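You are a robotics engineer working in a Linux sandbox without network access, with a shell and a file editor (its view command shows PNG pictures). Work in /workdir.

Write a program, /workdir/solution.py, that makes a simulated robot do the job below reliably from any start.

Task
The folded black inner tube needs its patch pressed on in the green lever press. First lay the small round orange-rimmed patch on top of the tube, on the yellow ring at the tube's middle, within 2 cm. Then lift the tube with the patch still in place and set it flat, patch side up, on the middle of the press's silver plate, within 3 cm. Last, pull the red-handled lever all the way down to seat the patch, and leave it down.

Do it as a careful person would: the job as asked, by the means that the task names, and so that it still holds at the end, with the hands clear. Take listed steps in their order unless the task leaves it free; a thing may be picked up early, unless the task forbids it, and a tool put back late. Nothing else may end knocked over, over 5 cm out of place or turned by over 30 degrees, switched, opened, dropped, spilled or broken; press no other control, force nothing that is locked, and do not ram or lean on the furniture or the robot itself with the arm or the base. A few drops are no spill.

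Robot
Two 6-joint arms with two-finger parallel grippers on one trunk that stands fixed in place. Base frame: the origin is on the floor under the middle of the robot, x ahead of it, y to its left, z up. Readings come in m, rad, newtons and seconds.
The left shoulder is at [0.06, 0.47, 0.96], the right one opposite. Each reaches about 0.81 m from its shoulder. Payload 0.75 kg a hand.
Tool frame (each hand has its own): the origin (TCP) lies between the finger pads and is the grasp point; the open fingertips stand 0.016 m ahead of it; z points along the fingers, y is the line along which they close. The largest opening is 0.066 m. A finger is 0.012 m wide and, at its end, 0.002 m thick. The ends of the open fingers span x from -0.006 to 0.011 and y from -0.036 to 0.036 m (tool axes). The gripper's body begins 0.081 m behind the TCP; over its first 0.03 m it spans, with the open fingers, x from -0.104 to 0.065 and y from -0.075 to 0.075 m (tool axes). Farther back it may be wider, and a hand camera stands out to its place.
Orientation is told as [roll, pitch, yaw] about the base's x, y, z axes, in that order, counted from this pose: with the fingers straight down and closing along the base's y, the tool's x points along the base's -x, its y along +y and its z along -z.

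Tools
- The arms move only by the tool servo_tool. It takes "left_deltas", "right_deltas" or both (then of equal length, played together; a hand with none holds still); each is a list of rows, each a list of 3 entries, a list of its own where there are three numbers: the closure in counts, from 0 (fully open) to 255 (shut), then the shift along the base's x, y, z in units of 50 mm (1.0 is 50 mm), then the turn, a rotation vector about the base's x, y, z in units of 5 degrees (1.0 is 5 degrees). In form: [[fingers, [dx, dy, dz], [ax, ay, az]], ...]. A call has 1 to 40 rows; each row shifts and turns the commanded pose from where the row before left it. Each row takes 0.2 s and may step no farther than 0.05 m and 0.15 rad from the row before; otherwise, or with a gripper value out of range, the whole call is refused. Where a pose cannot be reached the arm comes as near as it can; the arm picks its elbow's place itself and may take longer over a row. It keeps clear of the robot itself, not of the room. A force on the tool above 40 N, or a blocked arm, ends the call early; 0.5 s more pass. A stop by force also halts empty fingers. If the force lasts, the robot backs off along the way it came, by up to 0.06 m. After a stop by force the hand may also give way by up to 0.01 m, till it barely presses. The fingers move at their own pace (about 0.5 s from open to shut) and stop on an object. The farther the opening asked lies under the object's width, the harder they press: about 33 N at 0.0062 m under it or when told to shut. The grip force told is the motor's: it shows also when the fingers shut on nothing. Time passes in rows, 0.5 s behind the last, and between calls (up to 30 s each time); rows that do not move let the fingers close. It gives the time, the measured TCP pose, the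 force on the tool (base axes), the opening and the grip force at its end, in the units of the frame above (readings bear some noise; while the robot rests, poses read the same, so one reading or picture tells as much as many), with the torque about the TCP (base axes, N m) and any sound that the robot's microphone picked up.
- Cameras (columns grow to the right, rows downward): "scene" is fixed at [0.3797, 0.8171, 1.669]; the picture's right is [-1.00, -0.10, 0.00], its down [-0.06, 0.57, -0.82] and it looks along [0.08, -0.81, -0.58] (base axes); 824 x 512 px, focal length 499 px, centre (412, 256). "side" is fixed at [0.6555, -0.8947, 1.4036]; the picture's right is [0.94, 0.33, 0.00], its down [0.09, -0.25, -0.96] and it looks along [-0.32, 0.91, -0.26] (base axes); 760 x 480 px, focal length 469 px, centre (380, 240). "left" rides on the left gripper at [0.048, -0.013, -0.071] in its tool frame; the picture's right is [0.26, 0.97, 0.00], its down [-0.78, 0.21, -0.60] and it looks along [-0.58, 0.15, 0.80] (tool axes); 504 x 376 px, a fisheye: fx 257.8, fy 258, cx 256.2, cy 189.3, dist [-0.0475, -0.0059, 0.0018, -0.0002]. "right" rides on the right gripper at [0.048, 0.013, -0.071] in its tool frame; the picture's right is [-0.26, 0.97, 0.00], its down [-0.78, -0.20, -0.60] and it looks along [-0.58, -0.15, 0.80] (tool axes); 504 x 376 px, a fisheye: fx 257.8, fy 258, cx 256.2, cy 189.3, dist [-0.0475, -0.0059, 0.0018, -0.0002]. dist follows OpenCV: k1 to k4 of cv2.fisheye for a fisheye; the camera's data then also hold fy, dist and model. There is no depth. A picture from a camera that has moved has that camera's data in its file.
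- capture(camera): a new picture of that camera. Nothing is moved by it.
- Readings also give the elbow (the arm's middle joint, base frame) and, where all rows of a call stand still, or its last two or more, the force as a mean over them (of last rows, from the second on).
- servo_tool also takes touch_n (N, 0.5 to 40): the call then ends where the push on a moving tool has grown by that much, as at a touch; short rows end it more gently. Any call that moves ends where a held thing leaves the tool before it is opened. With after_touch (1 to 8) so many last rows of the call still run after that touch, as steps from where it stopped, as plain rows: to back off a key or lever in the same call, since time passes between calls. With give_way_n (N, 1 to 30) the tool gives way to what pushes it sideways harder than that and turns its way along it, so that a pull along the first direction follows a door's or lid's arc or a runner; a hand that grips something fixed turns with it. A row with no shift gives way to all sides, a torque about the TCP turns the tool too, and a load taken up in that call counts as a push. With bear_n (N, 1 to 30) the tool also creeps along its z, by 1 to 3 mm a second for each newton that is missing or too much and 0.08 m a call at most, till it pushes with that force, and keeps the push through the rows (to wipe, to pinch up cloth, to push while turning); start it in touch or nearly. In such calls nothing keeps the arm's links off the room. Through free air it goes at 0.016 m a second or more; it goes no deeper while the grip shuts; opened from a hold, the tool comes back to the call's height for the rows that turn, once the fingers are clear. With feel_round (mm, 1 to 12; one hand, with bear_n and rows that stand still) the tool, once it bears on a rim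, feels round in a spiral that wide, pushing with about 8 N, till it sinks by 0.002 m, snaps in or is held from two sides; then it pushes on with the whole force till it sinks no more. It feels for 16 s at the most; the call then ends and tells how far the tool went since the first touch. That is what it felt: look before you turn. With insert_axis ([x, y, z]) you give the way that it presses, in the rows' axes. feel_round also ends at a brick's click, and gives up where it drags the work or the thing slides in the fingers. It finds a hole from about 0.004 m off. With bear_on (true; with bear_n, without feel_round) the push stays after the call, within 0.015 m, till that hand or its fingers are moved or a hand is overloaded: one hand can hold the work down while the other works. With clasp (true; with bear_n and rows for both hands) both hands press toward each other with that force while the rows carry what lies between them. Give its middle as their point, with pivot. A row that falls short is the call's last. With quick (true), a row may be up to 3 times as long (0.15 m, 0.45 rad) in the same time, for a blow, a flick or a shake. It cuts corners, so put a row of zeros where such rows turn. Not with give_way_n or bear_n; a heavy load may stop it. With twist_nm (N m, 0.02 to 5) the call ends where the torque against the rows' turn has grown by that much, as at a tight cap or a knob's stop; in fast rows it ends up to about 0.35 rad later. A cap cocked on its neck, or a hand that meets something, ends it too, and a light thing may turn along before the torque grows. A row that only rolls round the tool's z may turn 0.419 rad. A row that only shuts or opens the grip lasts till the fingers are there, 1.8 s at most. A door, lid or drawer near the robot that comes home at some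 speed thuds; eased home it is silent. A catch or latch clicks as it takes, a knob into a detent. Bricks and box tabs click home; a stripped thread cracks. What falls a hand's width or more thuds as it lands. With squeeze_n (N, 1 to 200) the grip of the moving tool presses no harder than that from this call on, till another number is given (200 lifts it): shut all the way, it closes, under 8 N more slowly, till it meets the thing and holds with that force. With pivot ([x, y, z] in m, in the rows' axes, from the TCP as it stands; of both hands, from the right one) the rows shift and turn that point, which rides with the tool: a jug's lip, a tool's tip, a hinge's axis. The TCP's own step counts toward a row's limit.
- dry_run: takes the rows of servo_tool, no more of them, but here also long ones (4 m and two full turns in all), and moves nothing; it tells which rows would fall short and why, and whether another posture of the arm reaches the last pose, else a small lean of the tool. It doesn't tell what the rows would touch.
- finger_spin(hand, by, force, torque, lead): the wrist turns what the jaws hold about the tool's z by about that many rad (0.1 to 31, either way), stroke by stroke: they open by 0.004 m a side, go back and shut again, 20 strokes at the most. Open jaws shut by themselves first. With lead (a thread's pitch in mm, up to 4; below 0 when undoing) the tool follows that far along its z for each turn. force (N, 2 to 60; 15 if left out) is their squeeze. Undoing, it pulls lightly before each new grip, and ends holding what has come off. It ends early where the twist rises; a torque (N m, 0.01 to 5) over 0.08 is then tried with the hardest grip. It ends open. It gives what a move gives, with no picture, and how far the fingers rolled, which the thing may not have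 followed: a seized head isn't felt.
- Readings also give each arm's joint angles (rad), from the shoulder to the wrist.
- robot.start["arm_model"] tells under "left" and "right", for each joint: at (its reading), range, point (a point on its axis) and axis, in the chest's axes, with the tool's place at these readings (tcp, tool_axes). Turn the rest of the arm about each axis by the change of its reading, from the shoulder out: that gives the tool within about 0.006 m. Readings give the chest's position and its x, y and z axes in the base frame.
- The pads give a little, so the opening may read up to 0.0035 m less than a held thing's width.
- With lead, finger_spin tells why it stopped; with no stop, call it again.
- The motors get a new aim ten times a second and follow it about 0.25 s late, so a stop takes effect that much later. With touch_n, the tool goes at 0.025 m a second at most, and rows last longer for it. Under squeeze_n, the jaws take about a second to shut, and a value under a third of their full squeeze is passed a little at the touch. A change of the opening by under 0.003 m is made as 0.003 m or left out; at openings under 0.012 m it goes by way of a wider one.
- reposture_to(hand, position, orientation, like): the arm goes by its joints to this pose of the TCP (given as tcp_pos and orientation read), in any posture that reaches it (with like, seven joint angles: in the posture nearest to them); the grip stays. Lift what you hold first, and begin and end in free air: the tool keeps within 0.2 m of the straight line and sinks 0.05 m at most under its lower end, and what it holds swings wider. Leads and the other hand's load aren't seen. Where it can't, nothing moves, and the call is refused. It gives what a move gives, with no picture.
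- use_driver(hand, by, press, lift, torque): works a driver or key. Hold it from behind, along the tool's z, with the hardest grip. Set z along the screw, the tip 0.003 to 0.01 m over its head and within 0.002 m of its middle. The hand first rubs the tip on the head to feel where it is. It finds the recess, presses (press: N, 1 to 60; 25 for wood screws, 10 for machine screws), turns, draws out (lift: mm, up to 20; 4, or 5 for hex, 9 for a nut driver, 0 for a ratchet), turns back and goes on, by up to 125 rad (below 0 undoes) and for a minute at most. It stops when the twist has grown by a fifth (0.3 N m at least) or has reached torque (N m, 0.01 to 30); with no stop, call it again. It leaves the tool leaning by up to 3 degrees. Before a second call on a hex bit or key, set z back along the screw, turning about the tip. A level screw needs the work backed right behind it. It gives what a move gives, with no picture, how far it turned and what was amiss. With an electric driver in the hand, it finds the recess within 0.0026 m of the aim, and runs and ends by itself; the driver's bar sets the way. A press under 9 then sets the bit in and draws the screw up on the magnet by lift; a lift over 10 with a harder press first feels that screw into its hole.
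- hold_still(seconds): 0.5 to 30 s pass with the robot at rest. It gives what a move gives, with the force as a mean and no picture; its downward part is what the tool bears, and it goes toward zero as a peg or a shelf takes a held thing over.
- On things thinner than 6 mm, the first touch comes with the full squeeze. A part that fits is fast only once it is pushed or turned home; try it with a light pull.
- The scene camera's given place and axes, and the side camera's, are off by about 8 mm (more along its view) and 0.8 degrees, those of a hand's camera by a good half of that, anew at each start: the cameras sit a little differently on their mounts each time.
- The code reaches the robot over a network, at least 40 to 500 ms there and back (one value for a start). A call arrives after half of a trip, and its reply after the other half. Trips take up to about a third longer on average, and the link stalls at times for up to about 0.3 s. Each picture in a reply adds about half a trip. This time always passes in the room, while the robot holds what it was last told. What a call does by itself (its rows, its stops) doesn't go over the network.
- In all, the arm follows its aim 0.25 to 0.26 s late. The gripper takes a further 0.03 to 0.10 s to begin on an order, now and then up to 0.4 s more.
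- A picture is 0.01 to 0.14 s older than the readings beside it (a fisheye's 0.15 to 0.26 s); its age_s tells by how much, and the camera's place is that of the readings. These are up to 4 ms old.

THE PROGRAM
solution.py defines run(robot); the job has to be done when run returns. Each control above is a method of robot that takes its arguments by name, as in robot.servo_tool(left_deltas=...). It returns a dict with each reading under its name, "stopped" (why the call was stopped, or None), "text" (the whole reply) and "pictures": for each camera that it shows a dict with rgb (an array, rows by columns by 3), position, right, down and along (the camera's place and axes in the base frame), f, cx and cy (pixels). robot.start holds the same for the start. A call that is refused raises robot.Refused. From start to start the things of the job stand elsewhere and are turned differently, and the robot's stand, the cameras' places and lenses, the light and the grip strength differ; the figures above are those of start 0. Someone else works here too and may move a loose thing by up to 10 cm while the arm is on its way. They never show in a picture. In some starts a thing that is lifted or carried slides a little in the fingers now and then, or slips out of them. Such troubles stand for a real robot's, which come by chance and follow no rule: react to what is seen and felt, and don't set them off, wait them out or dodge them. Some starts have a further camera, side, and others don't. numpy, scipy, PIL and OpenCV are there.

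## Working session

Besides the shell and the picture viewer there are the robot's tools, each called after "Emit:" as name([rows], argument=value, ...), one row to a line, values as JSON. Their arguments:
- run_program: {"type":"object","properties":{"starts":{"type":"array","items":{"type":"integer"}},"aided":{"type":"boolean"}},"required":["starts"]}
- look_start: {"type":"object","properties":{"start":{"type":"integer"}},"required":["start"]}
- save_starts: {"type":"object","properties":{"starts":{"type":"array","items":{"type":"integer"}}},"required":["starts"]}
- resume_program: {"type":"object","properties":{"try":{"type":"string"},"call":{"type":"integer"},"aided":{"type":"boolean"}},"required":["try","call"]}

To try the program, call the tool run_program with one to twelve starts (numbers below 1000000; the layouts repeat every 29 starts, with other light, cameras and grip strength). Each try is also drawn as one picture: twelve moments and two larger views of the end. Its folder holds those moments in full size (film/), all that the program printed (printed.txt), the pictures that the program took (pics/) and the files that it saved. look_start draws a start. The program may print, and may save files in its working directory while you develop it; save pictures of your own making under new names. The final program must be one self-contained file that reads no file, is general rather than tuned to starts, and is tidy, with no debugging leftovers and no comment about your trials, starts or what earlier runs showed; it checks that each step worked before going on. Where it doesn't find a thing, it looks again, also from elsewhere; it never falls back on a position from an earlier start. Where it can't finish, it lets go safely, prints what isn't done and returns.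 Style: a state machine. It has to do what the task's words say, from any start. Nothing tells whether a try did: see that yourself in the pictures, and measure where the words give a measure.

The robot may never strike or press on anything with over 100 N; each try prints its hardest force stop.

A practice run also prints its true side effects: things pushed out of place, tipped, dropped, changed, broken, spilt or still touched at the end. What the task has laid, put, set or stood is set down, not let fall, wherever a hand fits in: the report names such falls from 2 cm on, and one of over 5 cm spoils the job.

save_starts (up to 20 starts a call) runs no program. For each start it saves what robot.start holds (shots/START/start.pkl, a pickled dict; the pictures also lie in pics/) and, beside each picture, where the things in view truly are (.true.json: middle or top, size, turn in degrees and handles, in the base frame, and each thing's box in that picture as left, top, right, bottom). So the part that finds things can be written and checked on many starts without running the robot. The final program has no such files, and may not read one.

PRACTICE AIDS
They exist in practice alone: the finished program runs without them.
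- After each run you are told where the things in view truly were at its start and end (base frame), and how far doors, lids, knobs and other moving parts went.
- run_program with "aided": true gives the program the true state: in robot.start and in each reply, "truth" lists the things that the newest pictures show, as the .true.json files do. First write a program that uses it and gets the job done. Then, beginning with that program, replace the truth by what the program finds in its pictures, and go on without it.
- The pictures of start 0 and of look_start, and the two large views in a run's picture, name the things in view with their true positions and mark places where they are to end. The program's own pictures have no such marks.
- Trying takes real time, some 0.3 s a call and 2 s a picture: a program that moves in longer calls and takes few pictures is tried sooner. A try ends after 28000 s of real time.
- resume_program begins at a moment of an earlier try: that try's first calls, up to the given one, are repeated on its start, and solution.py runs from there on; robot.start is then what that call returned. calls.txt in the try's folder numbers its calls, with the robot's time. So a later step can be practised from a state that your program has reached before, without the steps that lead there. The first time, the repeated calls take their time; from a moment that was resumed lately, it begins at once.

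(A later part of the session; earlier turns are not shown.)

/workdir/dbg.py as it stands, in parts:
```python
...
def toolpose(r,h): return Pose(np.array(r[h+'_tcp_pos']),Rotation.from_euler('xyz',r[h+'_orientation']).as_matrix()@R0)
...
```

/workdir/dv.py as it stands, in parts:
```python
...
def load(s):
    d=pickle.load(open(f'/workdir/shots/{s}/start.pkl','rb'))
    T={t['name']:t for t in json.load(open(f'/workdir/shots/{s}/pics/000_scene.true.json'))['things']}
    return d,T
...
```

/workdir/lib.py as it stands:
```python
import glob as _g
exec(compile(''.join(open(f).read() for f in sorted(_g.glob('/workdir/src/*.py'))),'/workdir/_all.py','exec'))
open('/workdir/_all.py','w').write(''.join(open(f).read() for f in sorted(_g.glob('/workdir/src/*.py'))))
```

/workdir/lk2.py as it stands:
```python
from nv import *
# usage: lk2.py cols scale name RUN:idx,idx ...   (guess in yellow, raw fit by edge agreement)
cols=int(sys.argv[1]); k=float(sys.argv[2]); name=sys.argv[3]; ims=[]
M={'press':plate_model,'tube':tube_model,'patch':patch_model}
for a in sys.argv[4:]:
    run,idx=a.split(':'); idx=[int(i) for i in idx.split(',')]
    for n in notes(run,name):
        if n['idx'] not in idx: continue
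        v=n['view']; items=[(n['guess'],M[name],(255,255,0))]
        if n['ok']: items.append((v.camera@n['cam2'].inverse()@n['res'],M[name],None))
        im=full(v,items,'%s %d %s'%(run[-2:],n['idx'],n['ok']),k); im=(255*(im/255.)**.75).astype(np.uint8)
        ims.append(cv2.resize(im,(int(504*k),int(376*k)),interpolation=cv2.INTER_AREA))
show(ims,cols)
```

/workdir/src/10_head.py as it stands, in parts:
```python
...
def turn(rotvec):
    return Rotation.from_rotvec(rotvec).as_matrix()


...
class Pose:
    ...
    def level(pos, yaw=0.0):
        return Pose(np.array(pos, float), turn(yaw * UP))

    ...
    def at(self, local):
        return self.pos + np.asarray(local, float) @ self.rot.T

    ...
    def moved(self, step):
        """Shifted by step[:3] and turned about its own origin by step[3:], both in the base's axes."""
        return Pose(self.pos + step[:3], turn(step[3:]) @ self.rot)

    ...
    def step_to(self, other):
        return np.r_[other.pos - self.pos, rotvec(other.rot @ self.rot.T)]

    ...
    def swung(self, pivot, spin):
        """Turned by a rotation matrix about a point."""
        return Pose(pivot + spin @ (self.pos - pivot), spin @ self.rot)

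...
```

Emit:
run_program(starts=[1,2,3,4,5,6,7,8], aided=true)

```text
start 1: the program ran to its end; ended at 162 s after 90 calls; force stops 1, the hardest at 40 N; side effects: none; picture: runs/013_start1/film.png
truly, at the start (base frame, m): tube patch middle [0.597, -0.115, 0.881], turned -39.0 degrees; folded inner tube middle [0.568, 0.036, 0.897], turned 90.0 degrees; vulcaniser plate top [0.59, 0.25, 0.9], turned -90.0 degrees; tube vulcaniser clamp lever middle [0.659, 0.25, 1.116], turned to 0.0 degrees (shut 0.0, open 40.0); tube vulcaniser switch middle [0.436, 0.37, 0.83], turned to 0.0 degrees (shut 0.0, open 90.0)
truly, at the end (base frame, m): tube patch middle [0.58, 0.256, 0.909], turned 28.0 degrees; folded inner tube middle [0.586, 0.247, 0.917], turned 148.0 degrees; vulcaniser plate top [0.59, 0.25, 0.9], turned -90.0 degrees; tube vulcaniser clamp lever middle [0.63, 0.25, 1.009], turned to 38.1 degrees (shut 0.0, open 40.0); tube vulcaniser switch middle [0.436, 0.37, 0.83], turned to 0.0 degrees (shut 0.0, open 90.0)
truly, parts that move: tube vulcaniser clamp lever turns from 0 (shut) to 40 (open) degrees: 0 at the start, 0 to 38.2 on the way, 38.1 at the end; tube vulcaniser switch turns from 0 (shut) to 90 (open) degrees: 0 at the start, 0 to 0 on the way, 0 at the end
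Done: the patch is on the tube, the tube is on the plate and the lever is down.
survey inspect pick(patch r 50) lift carry set_down withdraw(42) inspect inspect pick(tube l 50) lift carry set_down withdraw(6) inspect grip_lever pull_lever release_lever(38) check_lever
t 162 believed misses 10.7 4.9 mounts [True, True]

start 2: the program ran to its end; ended at 231 s after 135 calls; force stops 1, the hardest at 40 N; side effects: none; picture: runs/013_start2/film.png
truly, at the start (base frame, m): tube patch middle [0.554, -0.091, 0.881], turned 75.0 degrees; folded inner tube middle [0.571, 0.092, 0.897], turned 90.0 degrees; vulcaniser plate top [0.64, 0.3, 0.9], turned -90.0 degrees; tube vulcaniser clamp lever middle [0.709, 0.3, 1.116], turned to 0.0 degrees (shut 0.0, open 40.0); tube vulcaniser switch middle [0.486, 0.42, 0.83], turned to 0.0 degrees (shut 0.0, open 90.0)
truly, at the end (base frame, m): tube patch middle [0.645, 0.308, 0.909], turned 160.0 degrees; folded inner tube middle [0.643, 0.3, 0.917], turned 151.0 degrees; vulcaniser plate top [0.64, 0.3, 0.9], turned -90.0 degrees; tube vulcaniser clamp lever middle [0.68, 0.3, 1.009], turned to 37.9 degrees (shut 0.0, open 40.0); tube vulcaniser switch middle [0.486, 0.42, 0.83], turned to 0.0 degrees (shut 0.0, open 90.0)
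truly, parts that move: tube vulcaniser clamp lever turns from 0 (shut) to 40 (open) degrees: 0 at the start, 0 to 38.1 on the way, 37.9 at the end; tube vulcaniser switch turns from 0 (shut) to 90 (open) degrees: 0 at the start, 0 to 0 on the way, 0 at the end
Done: the patch is on the tube, the tube is on the plate and the lever is down.
survey inspect pick(patch r 30 R) lift carry set_down STOP recover withdraw(33) inspect inspect pick(patch l 44) lift carry STOP recover withdraw(32) inspect pick(patch l 38) lift carry set_down withdraw(42) inspect pick(tube l 50) lift carry set_down withdraw(6) inspect grip_lever pull_lever release_lever(39) check_lever
t 230 believed misses 6.0 4.2 mounts [True, True]

start 3: the program ran to its end; ended at 135 s after 94 calls; force stops 1, the hardest at 40 N; side effects: none; picture: runs/013_start3/film.png
truly, at the start (base frame, m): tube patch middle [0.321, -0.095, 0.881], turned -22.0 degrees; folded inner tube middle [0.479, -0.08, 0.897], turned 90.0 degrees; vulcaniser plate top [0.44, 0.2, 0.9], turned -90.0 degrees; tube vulcaniser clamp lever middle [0.509, 0.2, 1.116], turned to 0.0 degrees (shut 0.0, open 40.0); tube vulcaniser switch middle [0.286, 0.32, 0.83], turned to 0.0 degrees (shut 0.0, open 90.0)
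truly, at the end (base frame, m): tube patch middle [0.439, 0.204, 0.909], turned 23.0 degrees; folded inner tube middle [0.435, 0.198, 0.917], turned 147.0 degrees; vulcaniser plate top [0.44, 0.2, 0.9], turned -90.0 degrees; tube vulcaniser clamp lever middle [0.48, 0.2, 1.009], turned to 38.0 degrees (shut 0.0, open 40.0); tube vulcaniser switch middle [0.286, 0.32, 0.83], turned to 0.0 degrees (shut 0.0, open 90.0)
truly, parts that move: tube vulcaniser clamp lever turns from 0 (shut) to 40 (open) degrees: 0 at the start, 0 to 38.1 on the way, 38 at the end; tube vulcaniser switch turns from 0 (shut) to 90 (open) degrees: 0 at the start, 0 to 0 on the way, 0 at the end
Done: the patch is on the tube, the tube is on the plate and the lever is down.
survey inspect pick(patch r 22) lift carry set_down withdraw(42) inspect inspect pick(tube l 50) lift carry set_down withdraw(6) inspect grip_lever pull_lever release_lever(38) check_lever
t 135 believed misses 6.9 4.5 mounts [True, True]

start 4: the program ran to its end; ended at 167 s after 118 calls; force stops 1, the hardest at 40 N; side effects: none; picture: runs/013_start4/film.png
truly, at the start (base frame, m): tube patch middle [0.602, -0.054, 0.881], turned 173.0 degrees; folded inner tube middle [0.485, -0.008, 0.897], turned 90.0 degrees; vulcaniser plate top [0.54, 0.2, 0.9], turned -90.0 degrees; tube vulcaniser clamp lever middle [0.609, 0.2, 1.116], turned to 0.0 degrees (shut 0.0, open 40.0); tube vulcaniser switch middle [0.386, 0.32, 0.83], turned to 0.0 degrees (shut 0.0, open 90.0)
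truly, at the end (base frame, m): tube patch middle [0.536, 0.197, 0.909], turned -117.0 degrees; folded inner tube middle [0.543, 0.201, 0.917], turned 150.0 degrees; vulcaniser plate top [0.54, 0.2, 0.9], turned -90.0 degrees; tube vulcaniser clamp lever middle [0.58, 0.2, 1.009], turned to 38.1 degrees (shut 0.0, open 40.0); tube vulcaniser switch middle [0.386, 0.32, 0.83], turned to 0.0 degrees (shut 0.0, open 90.0)
truly, parts that move: tube vulcaniser clamp lever turns from 0 (shut) to 40 (open) degrees: 0 at the start, 0 to 38.1 on the way, 38.1 at the end; tube vulcaniser switch turns from 0 (shut) to 90 (open) degrees: 0 at the start, 0 to 0 on the way, 0 at the end
Done: the patch is on the tube, the tube is on the plate and the lever is down.
survey inspect pick(patch r 38) lift carry set_down withdraw(42) inspect inspect pick(tube l 50) abandon_grasp put_down withdraw(30) inspect pick(tube l 50) abandon_grasp put_down withdraw(30) inspect pick(tube l 50) lift carry set_down withdraw(7) inspect grip_lever pull_lever release_lever(40) check_lever
t 166 believed misses 7.9 4.0 mounts [True, True]

start 5: the program ran to its end; ended at 124 s after 89 calls; force stops 1, the hardest at 40 N; side effects: none; picture: runs/013_start5/film.png
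truly, at the start (base frame, m): tube patch middle [0.486, -0.021, 0.881], turned -79.0 degrees; folded inner tube middle [0.563, -0.001, 0.897], turned 90.0 degrees; vulcaniser plate top [0.59, 0.25, 0.9], turned -90.0 degrees; tube vulcaniser clamp lever middle [0.659, 0.25, 1.116], turned to 0.0 degrees (shut 0.0, open 40.0); tube vulcaniser switch middle [0.436, 0.37, 0.83], turned to 0.0 degrees (shut 0.0, open 90.0)
truly, at the end (base frame, m): tube patch middle [0.588, 0.259, 0.909], turned 1.0 degrees; folded inner tube middle [0.591, 0.253, 0.917], turned 151.0 degrees; vulcaniser plate top [0.59, 0.25, 0.9], turned -90.0 degrees; tube vulcaniser clamp lever middle [0.63, 0.25, 1.009], turned to 38.0 degrees (shut 0.0, open 40.0); tube vulcaniser switch middle [0.436, 0.37, 0.83], turned to 0.0 degrees (shut 0.0, open 90.0)
truly, parts that move: tube vulcaniser clamp lever turns from 0 (shut) to 40 (open) degrees: 0 at the start, 0 to 38.1 on the way, 38 at the end; tube vulcaniser switch turns from 0 (shut) to 90 (open) degrees: 0 at the start, 0 to 0 on the way, 0 at the end
Done: the patch is on the tube, the tube is on the plate and the lever is down.
survey inspect pick(patch r 44) lift carry set_down withdraw(42) inspect inspect pick(tube l 50) lift carry set_down withdraw(6) inspect grip_lever pull_lever release_lever(38) check_lever
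t 124 believed misses 5.3 3.3 mounts [True, True]

start 6: the program ran to its end; ended at 136 s after 100 calls; force stops 1, the hardest at 40 N; side effects: none; picture: runs/013_start6/film.png
truly, at the start (base frame, m): tube patch middle [0.531, -0.137, 0.881], turned 1.0 degrees; folded inner tube middle [0.505, 0.02, 0.897], turned 90.0 degrees; vulcaniser plate top [0.59, 0.25, 0.9], turned -90.0 degrees; tube vulcaniser clamp lever middle [0.659, 0.25, 1.116], turned to 0.0 degrees (shut 0.0, open 40.0); tube vulcaniser switch middle [0.436, 0.37, 0.83], turned to 0.0 degrees (shut 0.0, open 90.0)
truly, at the end (base frame, m): tube patch middle [0.587, 0.249, 0.909], turned 75.0 degrees; folded inner tube middle [0.59, 0.249, 0.917], turned 152.0 degrees; vulcaniser plate top [0.59, 0.25, 0.9], turned -90.0 degrees; tube vulcaniser clamp lever middle [0.63, 0.25, 1.009], turned to 38.0 degrees (shut 0.0, open 40.0); tube vulcaniser switch middle [0.436, 0.37, 0.83], turned to 0.0 degrees (shut 0.0, open 90.0)
truly, parts that move: tube vulcaniser clamp lever turns from 0 (shut) to 40 (open) degrees: 0 at the start, 0 to 38.1 on the way, 38 at the end; tube vulcaniser switch turns from 0 (shut) to 90 (open) degrees: 0 at the start, 0 to 0 on the way, 0 at the end
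Done: the patch is on the tube, the tube is on the plate and the lever is down.
survey inspect pick(patch r 38) withdraw(58) inspect pick(patch r 38) lift carry set_down withdraw(42) inspect inspect pick(tube l 50) lift carry set_down withdraw(6) inspect grip_lever pull_lever release_lever(38) check_lever
t 135 believed misses 3.0 1.7 mounts [True, True]

start 7: the program ran to its end; ended at 176 s after 111 calls; force stops 2, the hardest at 40 N; side effects: none; picture: runs/013_start7/film.png
truly, at the start (base frame, m): tube patch middle [0.438, -0.202, 0.881], turned -80.0 degrees; folded inner tube middle [0.523, -0.062, 0.897], turned 90.0 degrees; vulcaniser plate top [0.54, 0.2, 0.9], turned -90.0 degrees; tube vulcaniser clamp lever middle [0.609, 0.2, 1.116], turned to 0.0 degrees (shut 0.0, open 40.0); tube vulcaniser switch middle [0.386, 0.32, 0.83], turned to 0.0 degrees (shut 0.0, open 90.0)
truly, at the end (base frame, m): tube patch middle [0.538, 0.2, 0.909], turned -11.0 degrees; folded inner tube middle [0.537, 0.196, 0.917], turned 151.0 degrees; vulcaniser plate top [0.54, 0.2, 0.9], turned -90.0 degrees; tube vulcaniser clamp lever middle [0.58, 0.2, 1.009], turned to 38.1 degrees (shut 0.0, open 40.0); tube vulcaniser switch middle [0.386, 0.32, 0.83], turned to 0.0 degrees (shut 0.0, open 90.0)
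truly, parts that move: tube vulcaniser clamp lever turns from 0 (shut) to 40 (open) degrees: 0 at the start, 0 to 38.1 on the way, 38.1 at the end; tube vulcaniser switch turns from 0 (shut) to 90 (open) degrees: 0 at the start, 0 to 0 on the way, 0 at the end
Done: the patch is on the tube, the tube is on the plate and the lever is down.
survey inspect pick(patch r 30) lift carry set_down withdraw(42) inspect inspect pick(tube l 50) lift carry STOP recover withdraw(0) inspect pick(tube l 50) lift carry set_down withdraw(6) inspect grip_lever pull_lever release_lever(38) check_lever
t 176 believed misses 3.5 5.3 mounts [True, True]

start 8: the program ran to its end; ended at 146 s after 111 calls; force stops 1, the hardest at 40 N; side effects: none; picture: runs/013_start8/film.png
truly, at the start (base frame, m): tube patch middle [0.591, -0.141, 0.881], turned -39.0 degrees; folded inner tube middle [0.556, 0.04, 0.897], turned 90.0 degrees; vulcaniser plate top [0.64, 0.25, 0.9], turned -90.0 degrees; tube vulcaniser clamp lever middle [0.709, 0.25, 1.116], turned to 0.0 degrees (shut 0.0, open 40.0); tube vulcaniser switch middle [0.486, 0.37, 0.83], turned to 0.0 degrees (shut 0.0, open 90.0)
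truly, at the end (base frame, m): tube patch middle [0.631, 0.252, 0.909], turned 32.0 degrees; folded inner tube middle [0.638, 0.249, 0.917], turned 151.0 degrees; vulcaniser plate top [0.64, 0.25, 0.9], turned -90.0 degrees; tube vulcaniser clamp lever middle [0.68, 0.25, 1.009], turned to 38.1 degrees (shut 0.0, open 40.0); tube vulcaniser switch middle [0.486, 0.37, 0.83], turned to 0.0 degrees (shut 0.0, open 90.0)
truly, parts that move: tube vulcaniser clamp lever turns from 0 (shut) to 40 (open) degrees: 0 at the start, 0 to 38.2 on the way, 38.1 at the end; tube vulcaniser switch turns from 0 (shut) to 90 (open) degrees: 0 at the start, 0 to 0 on the way, 0 at the end
Done: the patch is on the tube, the tube is on the plate and the lever is down.
survey inspect pick(patch r 50) lift STOP recover withdraw(32) inspect pick(patch r 50) lift carry set_down withdraw(42) inspect inspect pick(tube l 50) lift carry set_down withdraw(6) inspect grip_lever pull_lever release_lever(38) check_lever
t 146 believed misses 7.1 1.3 mounts [True, True]
```

```bash
cd /workdir && sed -n 8,75p runs/013_start2/trace.txt | cut -c1-190; echo; sed -n 10,32p runs/013_start8/trace.txt | cut -c1-190; echo; grep -A16 "PICK tube" runs/013_start7/trace.txt | head -40| cut -c1-190
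```

```text
  4   9.1    saw patch err [2.3, 4.8] cam [1.0, 1.0, -4.0]
  6  12.9    no press 
  6  12.9    no tube 
  6  12.9    saw patch err [0.9, 2.8] cam [1.0, 1.0, -2.0]
  6  12.9 PICK patch right tilt 30 az 36 cost 0.80 RELAY
  9  18.8    saw patch err [1.1, 1.9] cam [-0.0, -0.0, 1.0] tip [-23.5, 0.2, 42.0] roll 0.2
 11  21.2    saw patch err [1.3, 1.8] cam [-0.0, -0.0, 1.0] tip [-9.7, -1.9, 23.9] roll 0.0
 13  23.4    saw patch err [1.7, 1.8] cam [0.0, 0.0, 1.0] tip [-3.3, -0.1, 9.7] roll 0.2
 15  25.6    saw patch err [2.2, 1.9] cam [0.0, 0.0, 0.0] tip [1.7, 0.5, -0.2] roll 0.1
 15  25.6 LIFT 
 19  32.1    no tube  held-goal [11.9, -43.0, 27.3] tilt 0.2 w 41.9 z 0.907 true 0.908 1
 19  32.1 CARRY patch right tilt 30 az 36 cost 0.80 RELAY
 21  34.8    no tube  held-goal [0.4, -2.4, 28.4] tilt 0.3 w 41.9 z 0.909 true 0.909 1
 21  34.8 SET_DOWN 
 22  38.6   STOPPED stopped in row 7 (right hand): the held thing left the tool; the commanded pose is now the
 22  38.6 RECOVER 
 22  38.6 WITHDRAW w 33.4
 25  43.3 INSPECT 
 27  45.6    no press 
 27  45.6    no tube 
 27  45.6    saw patch err [0.5, 2.5] cam [-0.0, -0.0, -0.0]
 29  48.7    saw press  cam [0.0, 3.0, 1.0]
 29  48.7    saw tube err [0.7, 3.5] cam [-3.0, -3.0, 2.0]
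 29  48.7    saw patch err [0.9, 4.8] cam [1.0, 0.0, -2.0]
 30  55.7 INSPECT 
 32  59.8    saw press  cam [8.0, -11.0, 0.0]
 32  59.8    saw tube err [1.4, -1.6] cam [0.0, 0.0, -0.0]
 32  59.8    saw patch err [1.6, -2.2] cam [-0.0, -1.0, 0.0]
 34  64.8    no press 
 34  64.8    saw tube err [-1.4, -0.5] cam [0.0, -0.0, 1.0]
 34  64.8    saw patch err [-2.3, 0.2] cam [0.0, -0.0, -0.0]
 34  64.8 PICK patch left tilt 44 az -62 cost 0.29 
 37  69.9    saw patch err [-4.3, 0.7] cam [-0.0, -0.0, 0.0] tip [-23.3, -3.0, 34.1] roll -0.3
 39  72.1    saw patch err [-4.4, 0.4] cam [-0.0, -0.0, 0.0] tip [-15.6, 2.0, 14.7] roll -0.3
 41  74.3    saw patch err [-4.3, -0.6] cam [-0.0, -0.0, 0.0] tip [-5.5, 1.6, 4.4] roll -0.4
 43  76.5    saw patch err [-4.5, -0.4] cam [-0.0, -0.0, 0.0] tip [-0.4, 2.3, 0.1] roll -0.1
 43  76.5 LIFT 
 48  84.2    no tube  held-goal [-30.2, -138.1, 19.9] tilt 0.4 w 42.1 z 0.908 true 0.907 1
 48  84.2 CARRY patch left tilt 44 az -62 cost 0.29 
 49  89.1   STOPPED stopped in row 11 (left hand): the held thing left the tool; the commanded pose is now the
 49  89.1 RECOVER 
 49  89.1 WITHDRAW w 32.2
 52  93.6 INSPECT 
 54  95.9    saw press  cam [0.0, -1.0, 0.0]
 54  95.9    saw tube err [-2.2, -0.5] cam [-0.0, 1.0, -1.0]
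 54  95.9    saw patch err [-3.7, 0.3] cam [0.0, -1.0, -0.0]
 54  95.9 PICK patch left tilt 38 az -42 cost 0.07 
 57 101.2    saw patch err [-5.2, 0.4] cam [-0.0, 0.0, -1.0] tip [-25.0, -1.7, 45.8] roll 0.3
 59 103.6    saw patch err [-4.6, -0.2] cam [0.0, -0.0, 1.0] tip [-13.7, -0.5, 21.0] roll -0.3
 61 105.8    saw patch err [-4.1, -0.8] cam [0.0, -0.0, 0.0] tip [-4.2, 1.2, 8.9] roll 0.1
 63 108.0    saw patch err [-4.1, -0.7] cam [0.0, -0.0, 0.0] tip [-0.9, 1.6, 0.2] roll 0.1
 63 108.0 LIFT 
 67 114.3    saw tube err [-2.2, -1.3] cam [0.0, 0.0, -0.0] held-goal [-0.5, -75.7, 16.3] tilt 0.2 w 41.9 z 0.904 true 0.905 1
 67 114.3 CARRY patch left tilt 38 az -42 cost 0.07 
 69 117.0    saw tube err [-2.5, -1.3] cam [-0.0, 0.0, 0.0] held-goal [0.1, -42.8, 26.8] tilt 0.9 w 41.9 z 0.915 true 0.914 1
 71 120.1    saw tube err [-1.8, -1.6] cam [0.0, 0.0, -1.0] held-goal [0.3, 0.1, 24.3] tilt 0.8 w 41.9 z 0.912 true 0.912 1
 71 120.1 SET_DOWN 
 73 123.0    saw tube err [-2.1, -1.2] cam [0.0, 0.0, -0.0] held-goal [0.4, 0.2, 8.6] tilt 1.7 w 41.9 z 0.897 true 0.895 1
 75 125.4    saw tube err [-1.8, -1.4] cam [-0.0, 0.0, 0.0] held-goal [-1.1, 1.3, 0.7] tilt 0.6 w 41.9 z 0.889 true 0.888 1
 75 125.4 WITHDRAW w 41.9
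 78 131.8 INSPECT 
 80 134.0    saw press  cam [1.0, 1.0, -0.0]
 80 134.0    saw tube err [-0.1, -0.4] cam [-0.0, 0.0, 0.0]
 80 134.0    saw patch err [0.1, -0.1] cam [0.0, -0.0, -0.0]
 80 134.0 PICK tube left tilt 50 az -16 cost 0.54 
 83 139.2    saw tube err [-0.7, -0.9] cam [0.0, 0.0, -1.0] tip [-32.2, 1.9, 49.8] roll 0.4
 85 141.9    saw tube err [0.0, -0.7] cam [0.0, 0.0, 0.0] tip [-21.2, -0.3, 15.8] roll 0.6
 87 144.3    saw tube err [0.2, -0.6] cam [-0.0, 0.0, 0.0] tip [-9.9, 0.8, 8.1] roll 0.4

  5  10.3    saw patch err [-6.6, 10.0] cam [0.0, 0.0, -1.0]
  5  10.3 PICK patch right tilt 50 az 47 cost 0.27 
  8  14.7    saw patch err [-6.0, 11.3] cam [-0.0, -2.0, -0.0] tip [-33.1, -0.6, 37.9] roll 0.8
 10  16.3    saw patch err [-5.0, 10.1] cam [0.0, -1.0, 0.0] tip [-20.0, 0.3, 15.4] roll 0.1
 12  17.6    saw patch err [-4.5, 9.3] cam [-0.0, -1.0, 0.0] tip [-6.8, 0.2, 7.5] roll -0.2
 14  19.0    saw patch err [-4.3, 8.3] cam [0.0, -1.0, 0.0] tip [0.7, -0.9, 1.1] roll -0.2
 16  20.1    saw patch err [-4.0, 7.8] cam [-0.0, -1.0, 0.0] tip [1.9, -0.9, 0.9] roll -0.3
 16  20.1 LIFT 
 18  24.0   STOPPED stopped in row 4 (right hand): the held thing left the tool; the commanded pose is now the
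 18  24.0 RECOVER 
 18  24.0 WITHDRAW w 31.5
 21  27.7 INSPECT 
 23  29.7    no press 
 23  29.7    saw tube err [0.6, 11.2] cam [0.0, -0.0, 1.0]
 23  29.7    saw patch err [-5.4, 7.8] cam [1.0, -1.0, -2.0]
 23  29.7 PICK patch right tilt 50 az 46 cost 0.27 
 26  33.9    saw patch err [-3.7, 4.2] cam [1.0, -0.0, 1.0] tip [-27.1, 7.6, 46.1] roll 0.5
 28  35.4    saw patch err [-3.0, 4.5] cam [0.0, -0.0, 0.0] tip [-19.7, 0.7, 13.8] roll 0.1
 30  36.8    saw patch err [-2.7, 4.7] cam [0.0, -0.0, 0.0] tip [-6.3, -2.4, 8.7] roll -0.2
 32  38.1    saw patch err [-1.9, 4.6] cam [0.0, -0.0, 0.0] tip [0.2, -1.5, 1.3] roll -0.1
 34  39.3    saw patch err [-2.0, 4.3] cam [0.0, -0.0, -0.0] tip [1.0, -1.6, 1.3] roll -0.3
 34  39.3 LIFT 
 38  44.2    saw tube err [5.0, 10.1] cam [0.0, 1.0, 1.0] held-goal [32.2, -188.2, 17.5] tilt 0.2 w 41.8 z 0.905 true 0.904 1

 37  64.5 PICK tube left tilt 50 az -28 cost 0.47 
 40  69.4    saw tube err [6.1, 2.6] cam [0.0, 0.0, -1.0] tip [-35.9, -7.4, 35.6] roll -0.0
 42  71.5    saw tube err [5.9, 2.7] cam [-0.0, 0.0, -1.0] tip [-20.9, 1.8, 19.0] roll 0.2
 44  73.4    saw tube err [5.9, 2.8] cam [-0.0, 0.0, -1.0] tip [-9.3, -0.6, 6.2] roll -0.4
 46  75.3    saw tube err [6.1, 3.0] cam [0.0, -0.0, 0.0] tip [-2.4, -2.5, 0.4] roll -0.2
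 46  75.3 LIFT 
 51  81.1    watch swing 0.2 held-goal [-3.4, -259.7, 18.3] z 0.918 tilt 0.2 w 5.9 err [5.6, 3.4] true 0.906 5
 51  81.1 CARRY tube left tilt 50 az -28 cost 0.47 
 52  84.1   STOPPED stopped in row 6 (left hand): the held thing left the tool; the commanded pose is now the 
 52  84.1 RECOVER 
 52  84.1 WITHDRAW w 0.0
 55  88.3 INSPECT 
 57  90.5    saw press  cam [-0.0, -1.0, 1.0]
 57  90.5    saw tube err [0.4, 0.3] cam [-0.0, 0.0, 0.0]
 57  90.5    saw patch err [0.3, 0.4] cam [0.0, -0.0, -0.0]
 57  90.5 PICK tube left tilt 50 az -28 cost 0.48 
 60  95.5    saw tube err [5.8, 2.9] cam [0.0, 0.0, -0.0] tip [-34.0, -8.8, 47.3] roll -0.3
 62  97.8    saw tube err [6.3, 2.7] cam [-0.0, 0.0, -1.0] tip [-21.2, 2.5, 20.6] roll -0.1
 64  99.8    saw tube err [6.3, 3.1] cam [-0.0, -0.0, 0.0] tip [-6.4, -0.8, 9.2] roll -0.1
 66 101.7    saw tube err [6.3, 3.0] cam [0.0, 0.0, -0.0] tip [-4.7, 1.3, -3.4] roll 0.1
 66 101.7 LIFT 
 71 107.2    watch swing -0.6 held-goal [-18.1, -244.5, 16.6] z 0.917 tilt 0.4 w 5.9 err [6.3, 2.0] true 0.913 1
 71 107.2 CARRY tube left tilt 50 az -28 cost 0.48 
 73 110.7    watch swing -0.6 held-goal [-36.6, -188.0, 31.0] z 0.931 tilt 1.7 w 5.9 err [6.1, 2.9] true 0.929 2
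 75 113.5    watch swing -1.1 held-goal [-36.3, -113.6, 28.4] z 0.928 tilt 1.2 w 5.9 err [6.1, 3.3] true 0.927 2
 77 116.0    watch swing -1.1 held-goal [-29.1, -44.7, 29.6] z 0.930 tilt 1.1 w 5.9 err [5.9, 3.0] true 0.93 1
 79 118.2    watch swing -1.5 held-goal [-3.6, 3.5, 24.0] z 0.924 tilt 0.6 w 5.9 err [5.4, 2.6] true 0.925 1
 79 118.2 SET_DOWN 
 81 120.5    watch swing -1.9 held-goal [2.1, 2.8, 3.6] z 0.904 tilt 1.1 w 5.9 err [6.1, 3.8] true 0.9 3
 83 122.0    watch swing -1.1 held-goal [2.1, -0.1, -0.2] z 0.900 tilt 0.6 w 5.9 err [5.1, 2.8] true 0.9 1
 83 122.0 WITHDRAW w 5.9
 86 127.6 INSPECT 
```

```bash
cd /workdir && grep -A14 "PICK tube" runs/013_start4/trace.txt | cut -c1-190; grep -h watch runs/013_*/trace.txt | awk '{print $4,$5}' | tr '\n' ';'
```

```text
 36  54.1 PICK tube left tilt 50 az -28 cost 0.48 
 39  58.6    saw tube err [5.9, -1.0] cam [0.0, -0.0, -1.0] tip [-31.8, -1.1, 40.4] roll -0.2
 41  60.5    saw tube err [6.3, -0.9] cam [0.0, -0.0, -0.0] tip [-23.0, 1.7, 17.3] roll 0.3
 43  62.2    no tube 
 43  62.2 ABANDON_GRASP 
 43  62.2 PUT_DOWN 
 43  62.2 WITHDRAW w 30.0
 46  66.5 INSPECT 
 48  68.7    saw press  cam [0.0, 0.0, 0.0]
 48  68.7    saw tube err [1.8, 0.8] cam [-0.0, 0.0, 0.0]
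 48  68.7    saw patch err [1.7, 1.7] cam [0.0, -0.0, -1.0]
 48  68.7 PICK tube left tilt 50 az -28 cost 0.59 
 51  73.3    saw tube err [6.5, -0.4] cam [0.0, -0.0, 0.0] tip [-33.7, -3.1, 43.7] roll -0.0
 53  75.2    saw tube err [6.7, -0.6] cam [0.0, 0.0, -1.0] tip [-22.2, 3.0, 16.2] roll 0.0
 55  76.9    no tube 
 55  76.9 ABANDON_GRASP 
 55  76.9 PUT_DOWN 
 55  76.9 WITHDRAW w 30.0
 58  81.1 INSPECT 
 60  83.2    saw press  cam [-0.0, 0.0, 0.0]
 60  83.2    saw tube err [1.6, 0.8] cam [-0.0, 0.0, 0.0]
 60  83.2    saw patch err [1.5, 1.7] cam [0.0, -0.0, -1.0]
 60  83.2 PICK tube left tilt 50 az -13 cost 0.61 
 63  87.8    saw tube err [5.0, 0.4] cam [0.0, -0.0, 0.0] tip [-37.1, -1.7, 35.4] roll 0.7
 65  89.7    saw tube err [4.8, 0.3] cam [-0.0, 0.0, -0.0] tip [-19.6, 3.6, 17.6] roll 0.3
 67  91.4    saw tube err [4.3, 0.1] cam [-0.0, 0.0, 0.0] tip [-7.5, -0.4, 8.4] roll -0.3
 69  93.0    saw tube err [1.5, 2.3] cam [-1.0, 0.0, 2.0] tip [-6.9, -2.4, -0.7] roll 0.0
 71  94.5    saw tube err [0.7, 1.9] cam [-1.0, 0.0, 1.0] tip [-1.9, 0.4, 0.3] roll -0.0
 71  94.5 LIFT 
 76  99.3    watch swing 0.3 held-goal [-50.8, -207.3, 16.7] z 0.917 tilt 0.3 w 6.7 err [0.5, 0.4] true 0.916 1
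 76  99.3 CARRY tube left tilt 50 az -13 cost 0.61 
 78 102.6    watch swing 0.3 held-goal [-96.5, -169.8, 29.6] z 0.930 tilt 1.5 w 6.7 err [0.6, 0.6] true 0.928 2
 80 104.9    watch swing 0.8 held-goal [-81.8, -102.3, 27.1] z 0.927 tilt 1.1 w 6.7 err [-0.1, -0.8] true 0.925 1
 82 107.1    watch swing 0.3 held-goal [-66.7, -31.5, 23.0] z 0.923 tilt 0.5 w 6.7 err [-1.5, -0.9] true 0.921 1
 84 110.2    watch swing 0.3 held-goal [0.6, -0.7, 17.3] z 0.917 tilt 0.5 w 6.7 err [-0.3, -1.7] true 0.915 1
 84 110.2 SET_DOWN 
 86 112.0    watch swing 0.3 held-goal [2.2, -0.6, 1.8] z 0.902 tilt 0.4 w 6.7 err [-0.8, -1.5] true 0.9 1
swing 0.7;swing 1.2;swing 5.6;swing 6.6;swing 5.6;swing 5.6;swing 6.1;swing 0.8;swing 0.3;swing 0.8;swing 1.3;swing 3.9;swing 5.4;swing -0.2;swing -0.7;swing -0.7;swing -0.7;swing -0.7;swing -0.2;swing -0.2;swing 0.3;swing 0.3;swing 0.8;swing 0.3;swing 0.3;swing 0.3;swing 2.4;swing 2.4;swing 2.9;swing 2.9;swing 2.9;swing 2.9;swing 3.3;swing 0.7;swing 0.7;swing 0.7;swing 3.0;swing 3.0;swing 3.0;swing 3.0;swing 0.2;swing -0.6;swing -0.6;swing -1.1;swing -1.1;swing -1.5;swing -1.9;swing -1.1;swing 1.2;swing 1.6;swing 1.6;swing 1.6;swing 1.6;swing 1.6;
```

```bash
cd /workdir && python3 lk2.py 3 1.0 tube 013_start4:41,43,55,67,69,71
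```

```text
(no output)
```

View /workdir/view/z.png

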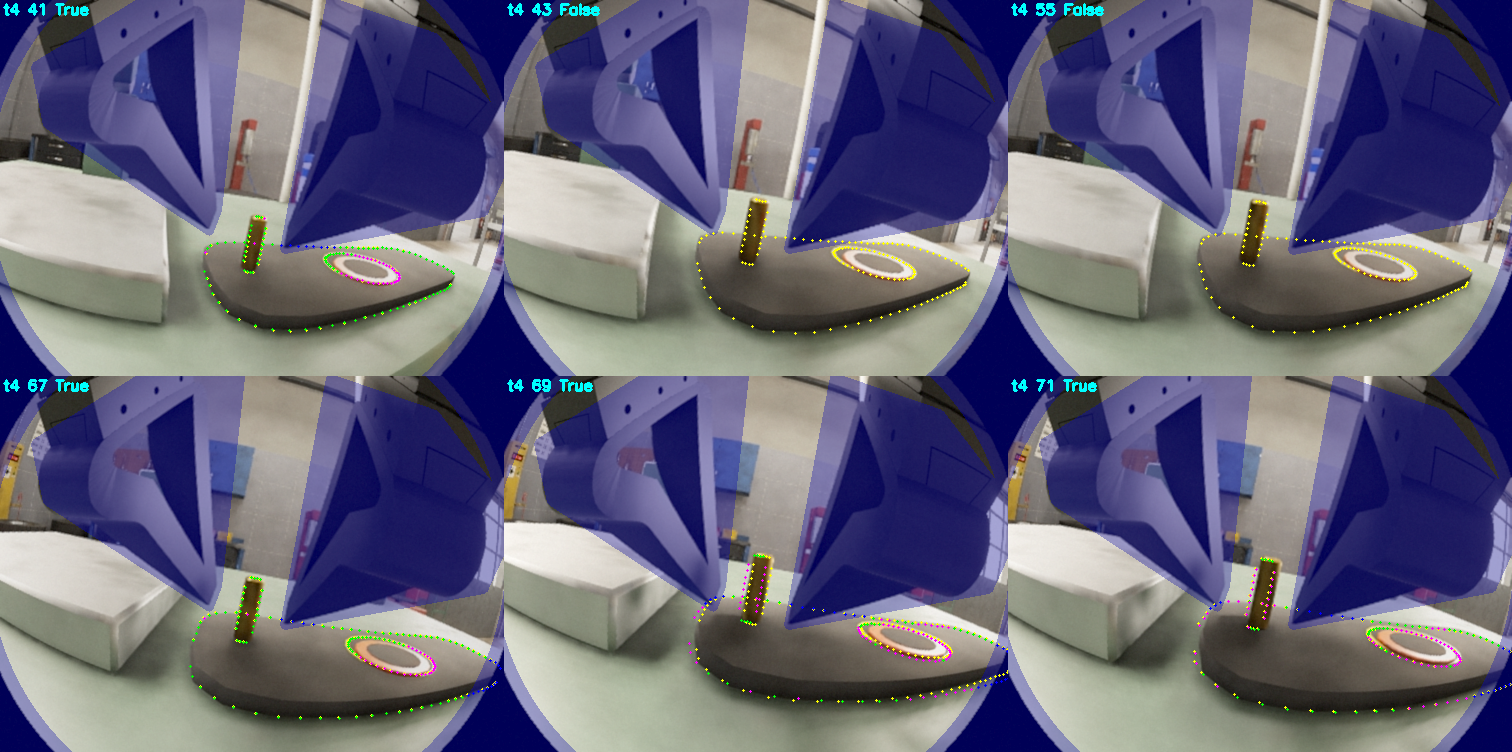

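```bash
cd /workdir && cat > t_joint.py <<'E'
from dbg import *
import glob,sys
def fk(m,q):
    link=Pose.level([0,0,0]); axes=[]
    for p,a,ang in zip(m['point'],m['axis'],q-m['at']):
        p,a=link.at(p),link.rot@a; axes.append((p,a)); link=link.swung(p,turn(ang*a))
    tcp=link.at(m['tcp']); J=np.array([np.r_[np.cross(a,tcp-p),a] for p,a in axes]).T
    return Pose(tcp,link.rot),J
rows=[]
for d in sorted(glob.glob('runs/013_*')+glob.glob('runs/014_*')):
    L=pickle.load(open(d+'/log.pkl','rb')); st=L[0][2]
    for h in('left','right'):
        m={k:np.array(st['arm_model'][h][k]) for k in('at','point','axis','tcp')}
        cmd=toolpose(st,h); prev=np.array(st[h+'_joint angles']); lastdir=np.zeros(7); idx=[0,1,3,4,5,6]; qc_prev=prev.copy(); w=.066
        for i,(n,k,r) in enumerate(L):
            if n!='servo_tool' or h+'_deltas' not in k: continue
            for g,s,t in k[h+'_deltas']: cmd=cmd.moved(np.r_[np.array(s)*.05,np.radians(np.array(t)*5)])
            if r['stopped']: break
            q=np.array(r[h+'_joint angles']); meas=toolpose(r,h); _,J=fk(m,q)
            dq=np.zeros(7); dq[idx]=np.linalg.solve(J[:,idx],meas.step_to(cmd))
            if r[h+'_gripper_width']<.035 and r[h+'_gripper_width']>.02 and meas.pos[2]>1: break
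            rows.append((d[-7:],h,i,q,q-prev,dq,meas.pos[2],r[h+'_gripper_width'])); prev=q
pickle.dump(rows,open('j.pkl','wb'))
for j in idx:
    for h in('left','right'):
        R=[r for r in rows if r[1]==h]
        up=np.array([r[5][j] for r in R if r[4][j]>.01]); dn=np.array([r[5][j] for r in R if r[4][j]<-.01])
        print(j,h,'up n%d %.3f+-%.3f'%(len(up),np.median(up),up.std()),'down n%d %.3f+-%.3f'%(len(dn),np.median(dn),dn.std()))
for r in rows:
    if r[0][-1] in '35' and r[1]=='left': print(r[0][-1],r[2],'z %.3f w %.0f'%(r[6],r[7]*1e3),'moved',np.round(r[4][idx]*1e3).astype(int),'lag',np.round(r[5][idx]*1e3).astype(int))
E
python3 t_joint.py
```

```text
0 left up n48 -0.001+-0.003 down n53 -0.005+-0.003
0 right up n23 0.002+-0.002 down n25 -0.003+-0.003
1 left up n76 0.004+-0.005 down n65 -0.039+-0.021
1 right up n62 0.005+-0.004 down n41 -0.036+-0.011
3 left up n46 -0.006+-0.008 down n87 -0.022+-0.007
3 right up n29 -0.007+-0.005 down n63 -0.025+-0.006
4 left up n63 0.011+-0.011 down n65 0.015+-0.014
4 right up n27 -0.000+-0.022 down n25 0.001+-0.018
5 left up n62 0.004+-0.007 down n71 -0.000+-0.007
5 right up n40 0.012+-0.006 down n59 0.003+-0.005
6 left up n74 -0.009+-0.016 down n58 -0.010+-0.012
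6 right up n33 -0.003+-0.016 down n33 0.000+-0.021
3 36 z 1.027 w 66 moved [  656  -155   651    -3 -1023     9] lag [ -4  20  -6   5  -1 -10]
3 38 z 1.007 w 66 moved [  262  1064 -1246    -4   202   -30] lag [ -1   9 -30  -4   9   1]
3 40 z 0.944 w 66 moved [  47 -139  609 -824 -675 1037] lag [ -5   6 -24  15  -2 -25]
3 41 z 0.946 w 30 moved [ -2   2   0 -13  -9   5] lag [ -4   6 -23  27   8 -30]
3 43 z 0.922 w 30 moved [-17  73 -47   6 -22  -5] lag [ -7   3 -25  47   0 -51]
3 45 z 0.910 w 30 moved [-16  45 -35  13 -34 -18] lag [ -5   5 -27  51   5 -52]
3 47 z 0.906 w 30 moved [  0  21 -21  -2  -5   4] lag [ -4  10 -26  38   8 -36]
3 49 z 0.906 w 6 moved [ 0  4 -4  7  0 -5] lag [ -5   7 -23  38  10 -36]
3 51 z 0.923 w 6 moved [   0  -25  -36  147   73 -159] lag [ -5 -53 -21  32   6 -31]
3 52 z 0.944 w 6 moved [ -1 -28 -13  21   2 -30] lag [ -5 -52 -20  25   1 -17]
3 54 z 0.957 w 6 moved [ 146 -192  290 -421  131  607] lag [  0 -44 -10  29   5 -24]
3 56 z 0.956 w 6 moved [  75 -127  190  -47  223  280] lag [ -1 -39  -4   2  -2   4]
3 58 z 0.958 w 6 moved [ 60 -89 126  22 212 227] lag [ -5 -32  -5   7  -7   0]
3 60 z 0.956 w 6 moved [ -9 -49  63  86 141 118] lag [ -7 -29  -4   1  -6   7]
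3 62 z 0.951 w 6 moved [-129   23  -12    2    0    6] lag [ -9   5 -23   5  -9  -5]
3 64 z 0.927 w 6 moved [ -2  70  -2 -19 -31  52] lag [-10  10 -15   0 -14  -6]
3 66 z 0.927 w 30 moved [0 0 0 0 1 0] lag [-11  10 -15  -1 -16  -6]
3 67 z 0.969 w 30 moved [ 80 -86 -51  71 126 -86] lag [ -4 -27 -16  10  -5  -6]
3 68 z 0.970 w 66 moved [ 0  0 -3  4  2 -1] lag [ -5 -27 -12   7  -8  -4]
3 69 z 1.036 w 66 moved [ -546  -544   138   993  -269 -2035] lag [  3  17 -16  -5   2   8]
3 71 z 1.258 w 66 moved [  712   251  -259 -1812   393  1726] lag [  2   4 -13   1   3   4]
3 73 z 1.271 w 66 moved [-225   78 -124  -23 -234   10] lag [ -5   4 -18   9  -5  -6]
3 74 z 1.274 w 66 moved [-11  -1  -7   2 -12  -5] lag [ -1 -27 -17  14   1 -10]
3 75 z 1.287 w 66 moved [  0 -28  -7   7   3 -12] lag [  2 -28 -11   8   4  -1]
3 77 z 1.292 w 66 moved [-169  120 -153    4 -173    3] lag [ -2   1 -14  11  -3  -9]
3 78 z 1.295 w 66 moved [  0   0 -11   1  -8 -16] lag [ -1  -3 -10   6   4  -3]
5 31 z 1.025 w 66 moved [  396   202   340    -5 -1063    12] lag [ -3   8  -1   5  -4 -10]
5 33 z 0.994 w 66 moved [ 377  704 -887  -53  193  -47] lag [ -4   6 -32   7  20  -7]
5 35 z 0.947 w 66 moved [  16 -102  498 -766 -616  963] lag [ -1 -38  -4  20   2 -19]
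5 36 z 0.947 w 30 moved [ 2  0  2 -2 -1  2] lag [ -2 -37  -6  26   4 -26]
5 38 z 0.924 w 30 moved [ -4  56 -18 -38 -20  47] lag [ -7   1 -25  39   4 -43]
5 40 z 0.916 w 30 moved [-14  51 -63  31  -1 -40] lag [ -6   0 -22  23  -2 -26]
5 42 z 0.908 w 30 moved [ -5  30 -15 -24 -21  22] lag [ -2  -1 -20  21   4 -20]
5 44 z 0.908 w 6 moved [  0   1  -2 -28   0  32] lag [ -3  -3 -20  53   4 -57]
5 46 z 0.932 w 6 moved [  -2  -35  -37  173   61 -201] lag [ -1 -52 -21  13  12   0]
5 47 z 0.946 w 6 moved [  0 -15  -7 -40  10  54] lag [  1 -51 -23  26  10 -14]
5 49 z 0.961 w 6 moved [  63 -161  236 -337  189  545] lag [  0 -43  -9  11   7 -10]
5 51 z 0.959 w 6 moved [  2 -57 106 -49 216 249] lag [ -5 -43  -7  14   1 -11]
5 53 z 0.959 w 6 moved [-38 -41  61  31 143 131] lag [ -9 -36 -13  11   4  -1]
5 55 z 0.955 w 6 moved [-82  60 -80  35  75  28] lag [ -7  -4 -27  10   5  -9]
5 57 z 0.936 w 6 moved [  1  43  -2 -17 -12  53] lag [ -5   0 -15   7 -11 -19]
5 59 z 0.935 w 6 moved [  0   0   4  -7 -16  -4] lag [ -4   4  -9  12 -11 -25]
5 61 z 0.933 w 30 moved [  0   2   3  -2 -10  -5] lag [ -4   4 -13  13   1 -20]
5 62 z 0.972 w 30 moved [ 63 -84 -12  63 105 -77] lag [ -4 -34 -17  11  -2  -9]
5 63 z 0.973 w 66 moved [ 2  0 -2  2  3  0] lag [ -5 -34 -15  10  -5 -10]
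5 64 z 1.034 w 66 moved [ -365  -415   135  1005  -228 -1784] lag [ -2  12 -26  -3  16  -2]
5 66 z 1.263 w 66 moved [  398    -9   -40 -1913   -56  1838] lag [  0   1 -22  14   0 -14]
5 68 z 1.277 w 66 moved [-126  192 -281   42 -152  -61] lag [  2  -1 -19  20   4 -20]
5 69 z 1.278 w 66 moved [  0   0  -6   7   5 -12] lag [  3 -34 -10  13   3 -10]
5 70 z 1.293 w 66 moved [  2 -26   0  -5   2   7] lag [  1 -37  -3  14  -3 -10]
5 72 z 1.290 w 66 moved [ -99  183 -246   75 -119  -80] lag [ -3  -4 -21  29  -8 -31]
5 73 z 1.299 w 66 moved [  0   6 -35  33  -5 -44] lag [ -4  -7 -13  19  -6 -23]
```

```bash
cd /workdir && cat > t_joint2.py <<'E'
from dbg import *
R=pickle.load(open('j.pkl','rb'))
# lag after clear one-way moves against reach
import collections
for j in (0,1,3,5):
  for sg in (1,-1):
    for lo,hi in ((.008,.04),(.04,.1),(.1,.3)):
        X=[r for r in R if lo<sg*r[4][j]<hi and r[6]<1.2 and (sg*(j==1)<0 or r[6]>.91)]
        if len(X)<3: continue
        a=np.array([r[5][j] for r in X]); print(j,sg,lo,hi,len(X),np.round(np.percentile(a,[10,50,90])*1e3))
X=[r for r in R if -.3<r[4][1]<-.008 and r[6]<1.2]
for r in sorted(X,key=lambda r:r[3][1])[::2]: print(r[1][0],'q1 %.2f q3 %.2f moved %d lag %d w %d'%(r[3][1],r[3][3],r[4][1]*1e3,r[5][1]*1e3,r[7]*1e3),end=' | ')
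E
python3 t_joint2.py
```

```text
0 1 0.008 0.04 11 [-3.  1.  4.]
0 1 0.04 0.1 19 [-5. -1.  3.]
0 1 0.1 0.3 9 [-3. -0.  2.]
0 -1 0.008 0.04 27 [-7. -5. -2.]
0 -1 0.04 0.1 13 [-10.  -6.  -4.]
0 -1 0.1 0.3 10 [-8. -6. -3.]
1 1 0.008 0.04 14 [-4.  0.  6.]
1 1 0.04 0.1 40 [-1.  3.  9.]
1 1 0.1 0.3 26 [-0.  6. 12.]
1 -1 0.008 0.04 33 [-53. -44. -38.]
1 -1 0.04 0.1 20 [-44. -36. -27.]
1 -1 0.1 0.3 28 [-45. -36. -30.]
3 1 0.008 0.04 6 [-15.  -4.   1.]
3 1 0.04 0.1 12 [-15.  -9.  -7.]
3 1 0.1 0.3 28 [-20.  -7.  -3.]
3 -1 0.008 0.04 51 [-27. -21. -16.]
3 -1 0.04 0.1 26 [-36. -24. -17.]
3 -1 0.1 0.3 18 [-35. -26. -18.]
5 1 0.008 0.04 17 [-3.  8. 13.]
5 1 0.04 0.1 38 [ 1. 12. 20.]
5 1 0.1 0.3 28 [-6. -0. 15.]
5 -1 0.008 0.04 33 [-11.   1.  11.]
5 -1 0.04 0.1 12 [-4.  4. 10.]
5 -1 0.1 0.3 16 [-1.  6. 15.]
l q1 -0.49 q3 2.24 moved -154 lag 19 w 66 | l q1 0.07 q3 2.05 moved -86 lag -26 w 29 | r q1 0.16 q3 1.96 moved -43 lag -26 w 42 | l q1 0.19 q3 1.93 moved -63 lag -41 w 6 | l q1 0.21 q3 1.92 moved -127 lag -38 w 5 | l q1 0.26 q3 1.87 moved -9 lag -38 w 6 | l q1 0.28 q3 1.80 moved -61 lag 1 w 66 | r q1 0.29 q3 1.44 moved -131 lag -34 w 65 | r q1 0.30 q3 1.44 moved -140 lag -28 w 66 | l q1 0.31 q3 1.73 moved -82 lag -39 w 30 | r q1 0.31 q3 1.42 moved -36 lag -33 w 66 | r q1 0.31 q3 1.68 moved -18 lag -37 w 58 | l q1 0.32 q3 1.76 moved -159 lag -33 w 65 | l q1 0.33 q3 1.74 moved -16 lag -42 w 6 | l q1 0.33 q3 1.74 moved -107 lag -34 w 30 | l q1 0.34 q3 1.74 moved -56 lag -43 w 6 | l q1 0.35 q3 1.70 moved -100 lag -45 w 5 | l q1 0.38 q3 1.69 moved -21 lag -48 w 6 | l q1 0.40 q3 1.70 moved -39 lag -49 w 6 | l q1 0.40 q3 1.64 moved -126 lag -35 w 65 | l q1 0.43 q3 1.60 moved -138 lag 5 w 66 | l q1 0.46 q3 1.58 moved -36 lag -50 w 5 | l q1 0.47 q3 1.48 moved -37 lag -42 w 29 | r q1 0.47 q3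 1.14 moved -164 lag -35 w 66 | r q1 0.49 q3 1.27 moved -18 lag -32 w 58 | l q1 0.49 q3 1.50 moved -90 lag -34 w 66 | l q1 0.50 q3 1.47 moved -14 lag -52 w 6 | l q1 0.51 q3 1.49 moved -35 lag -50 w 6 | r q1 0.53 q3 1.46 moved -13 lag -42 w 41 | r q1 0.55 q3 1.47 moved -25 lag -42 w 41 | l q1 0.55 q3 1.46 moved -24 lag -53 w 5 | r q1 0.57 q3 1.19 moved -32 lag -42 w 58 | r q1 0.58 q3 1.32 moved -87 lag -39 w 42 | r q1 0.60 q3 1.19 moved -80 lag -49 w 58 | l q1 0.61 q3 1.33 moved -20 lag -56 w 5 | r q1 0.64 q3 1.15 moved -114 lag -37 w 58 | r q1 0.65 q3 1.18 moved -130 lag -46 w 57 | r q1 0.65 q3 1.18 moved -14 lag -43 w 41 | r q1 0.67 q3 1.22 moved -16 lag -42 w 42 | r q1 0.82 q3 0.90 moved -14 lag -50 w 42 | l q1 0.88 q3 0.85 moved -14 lag -46 w 42 | 
```

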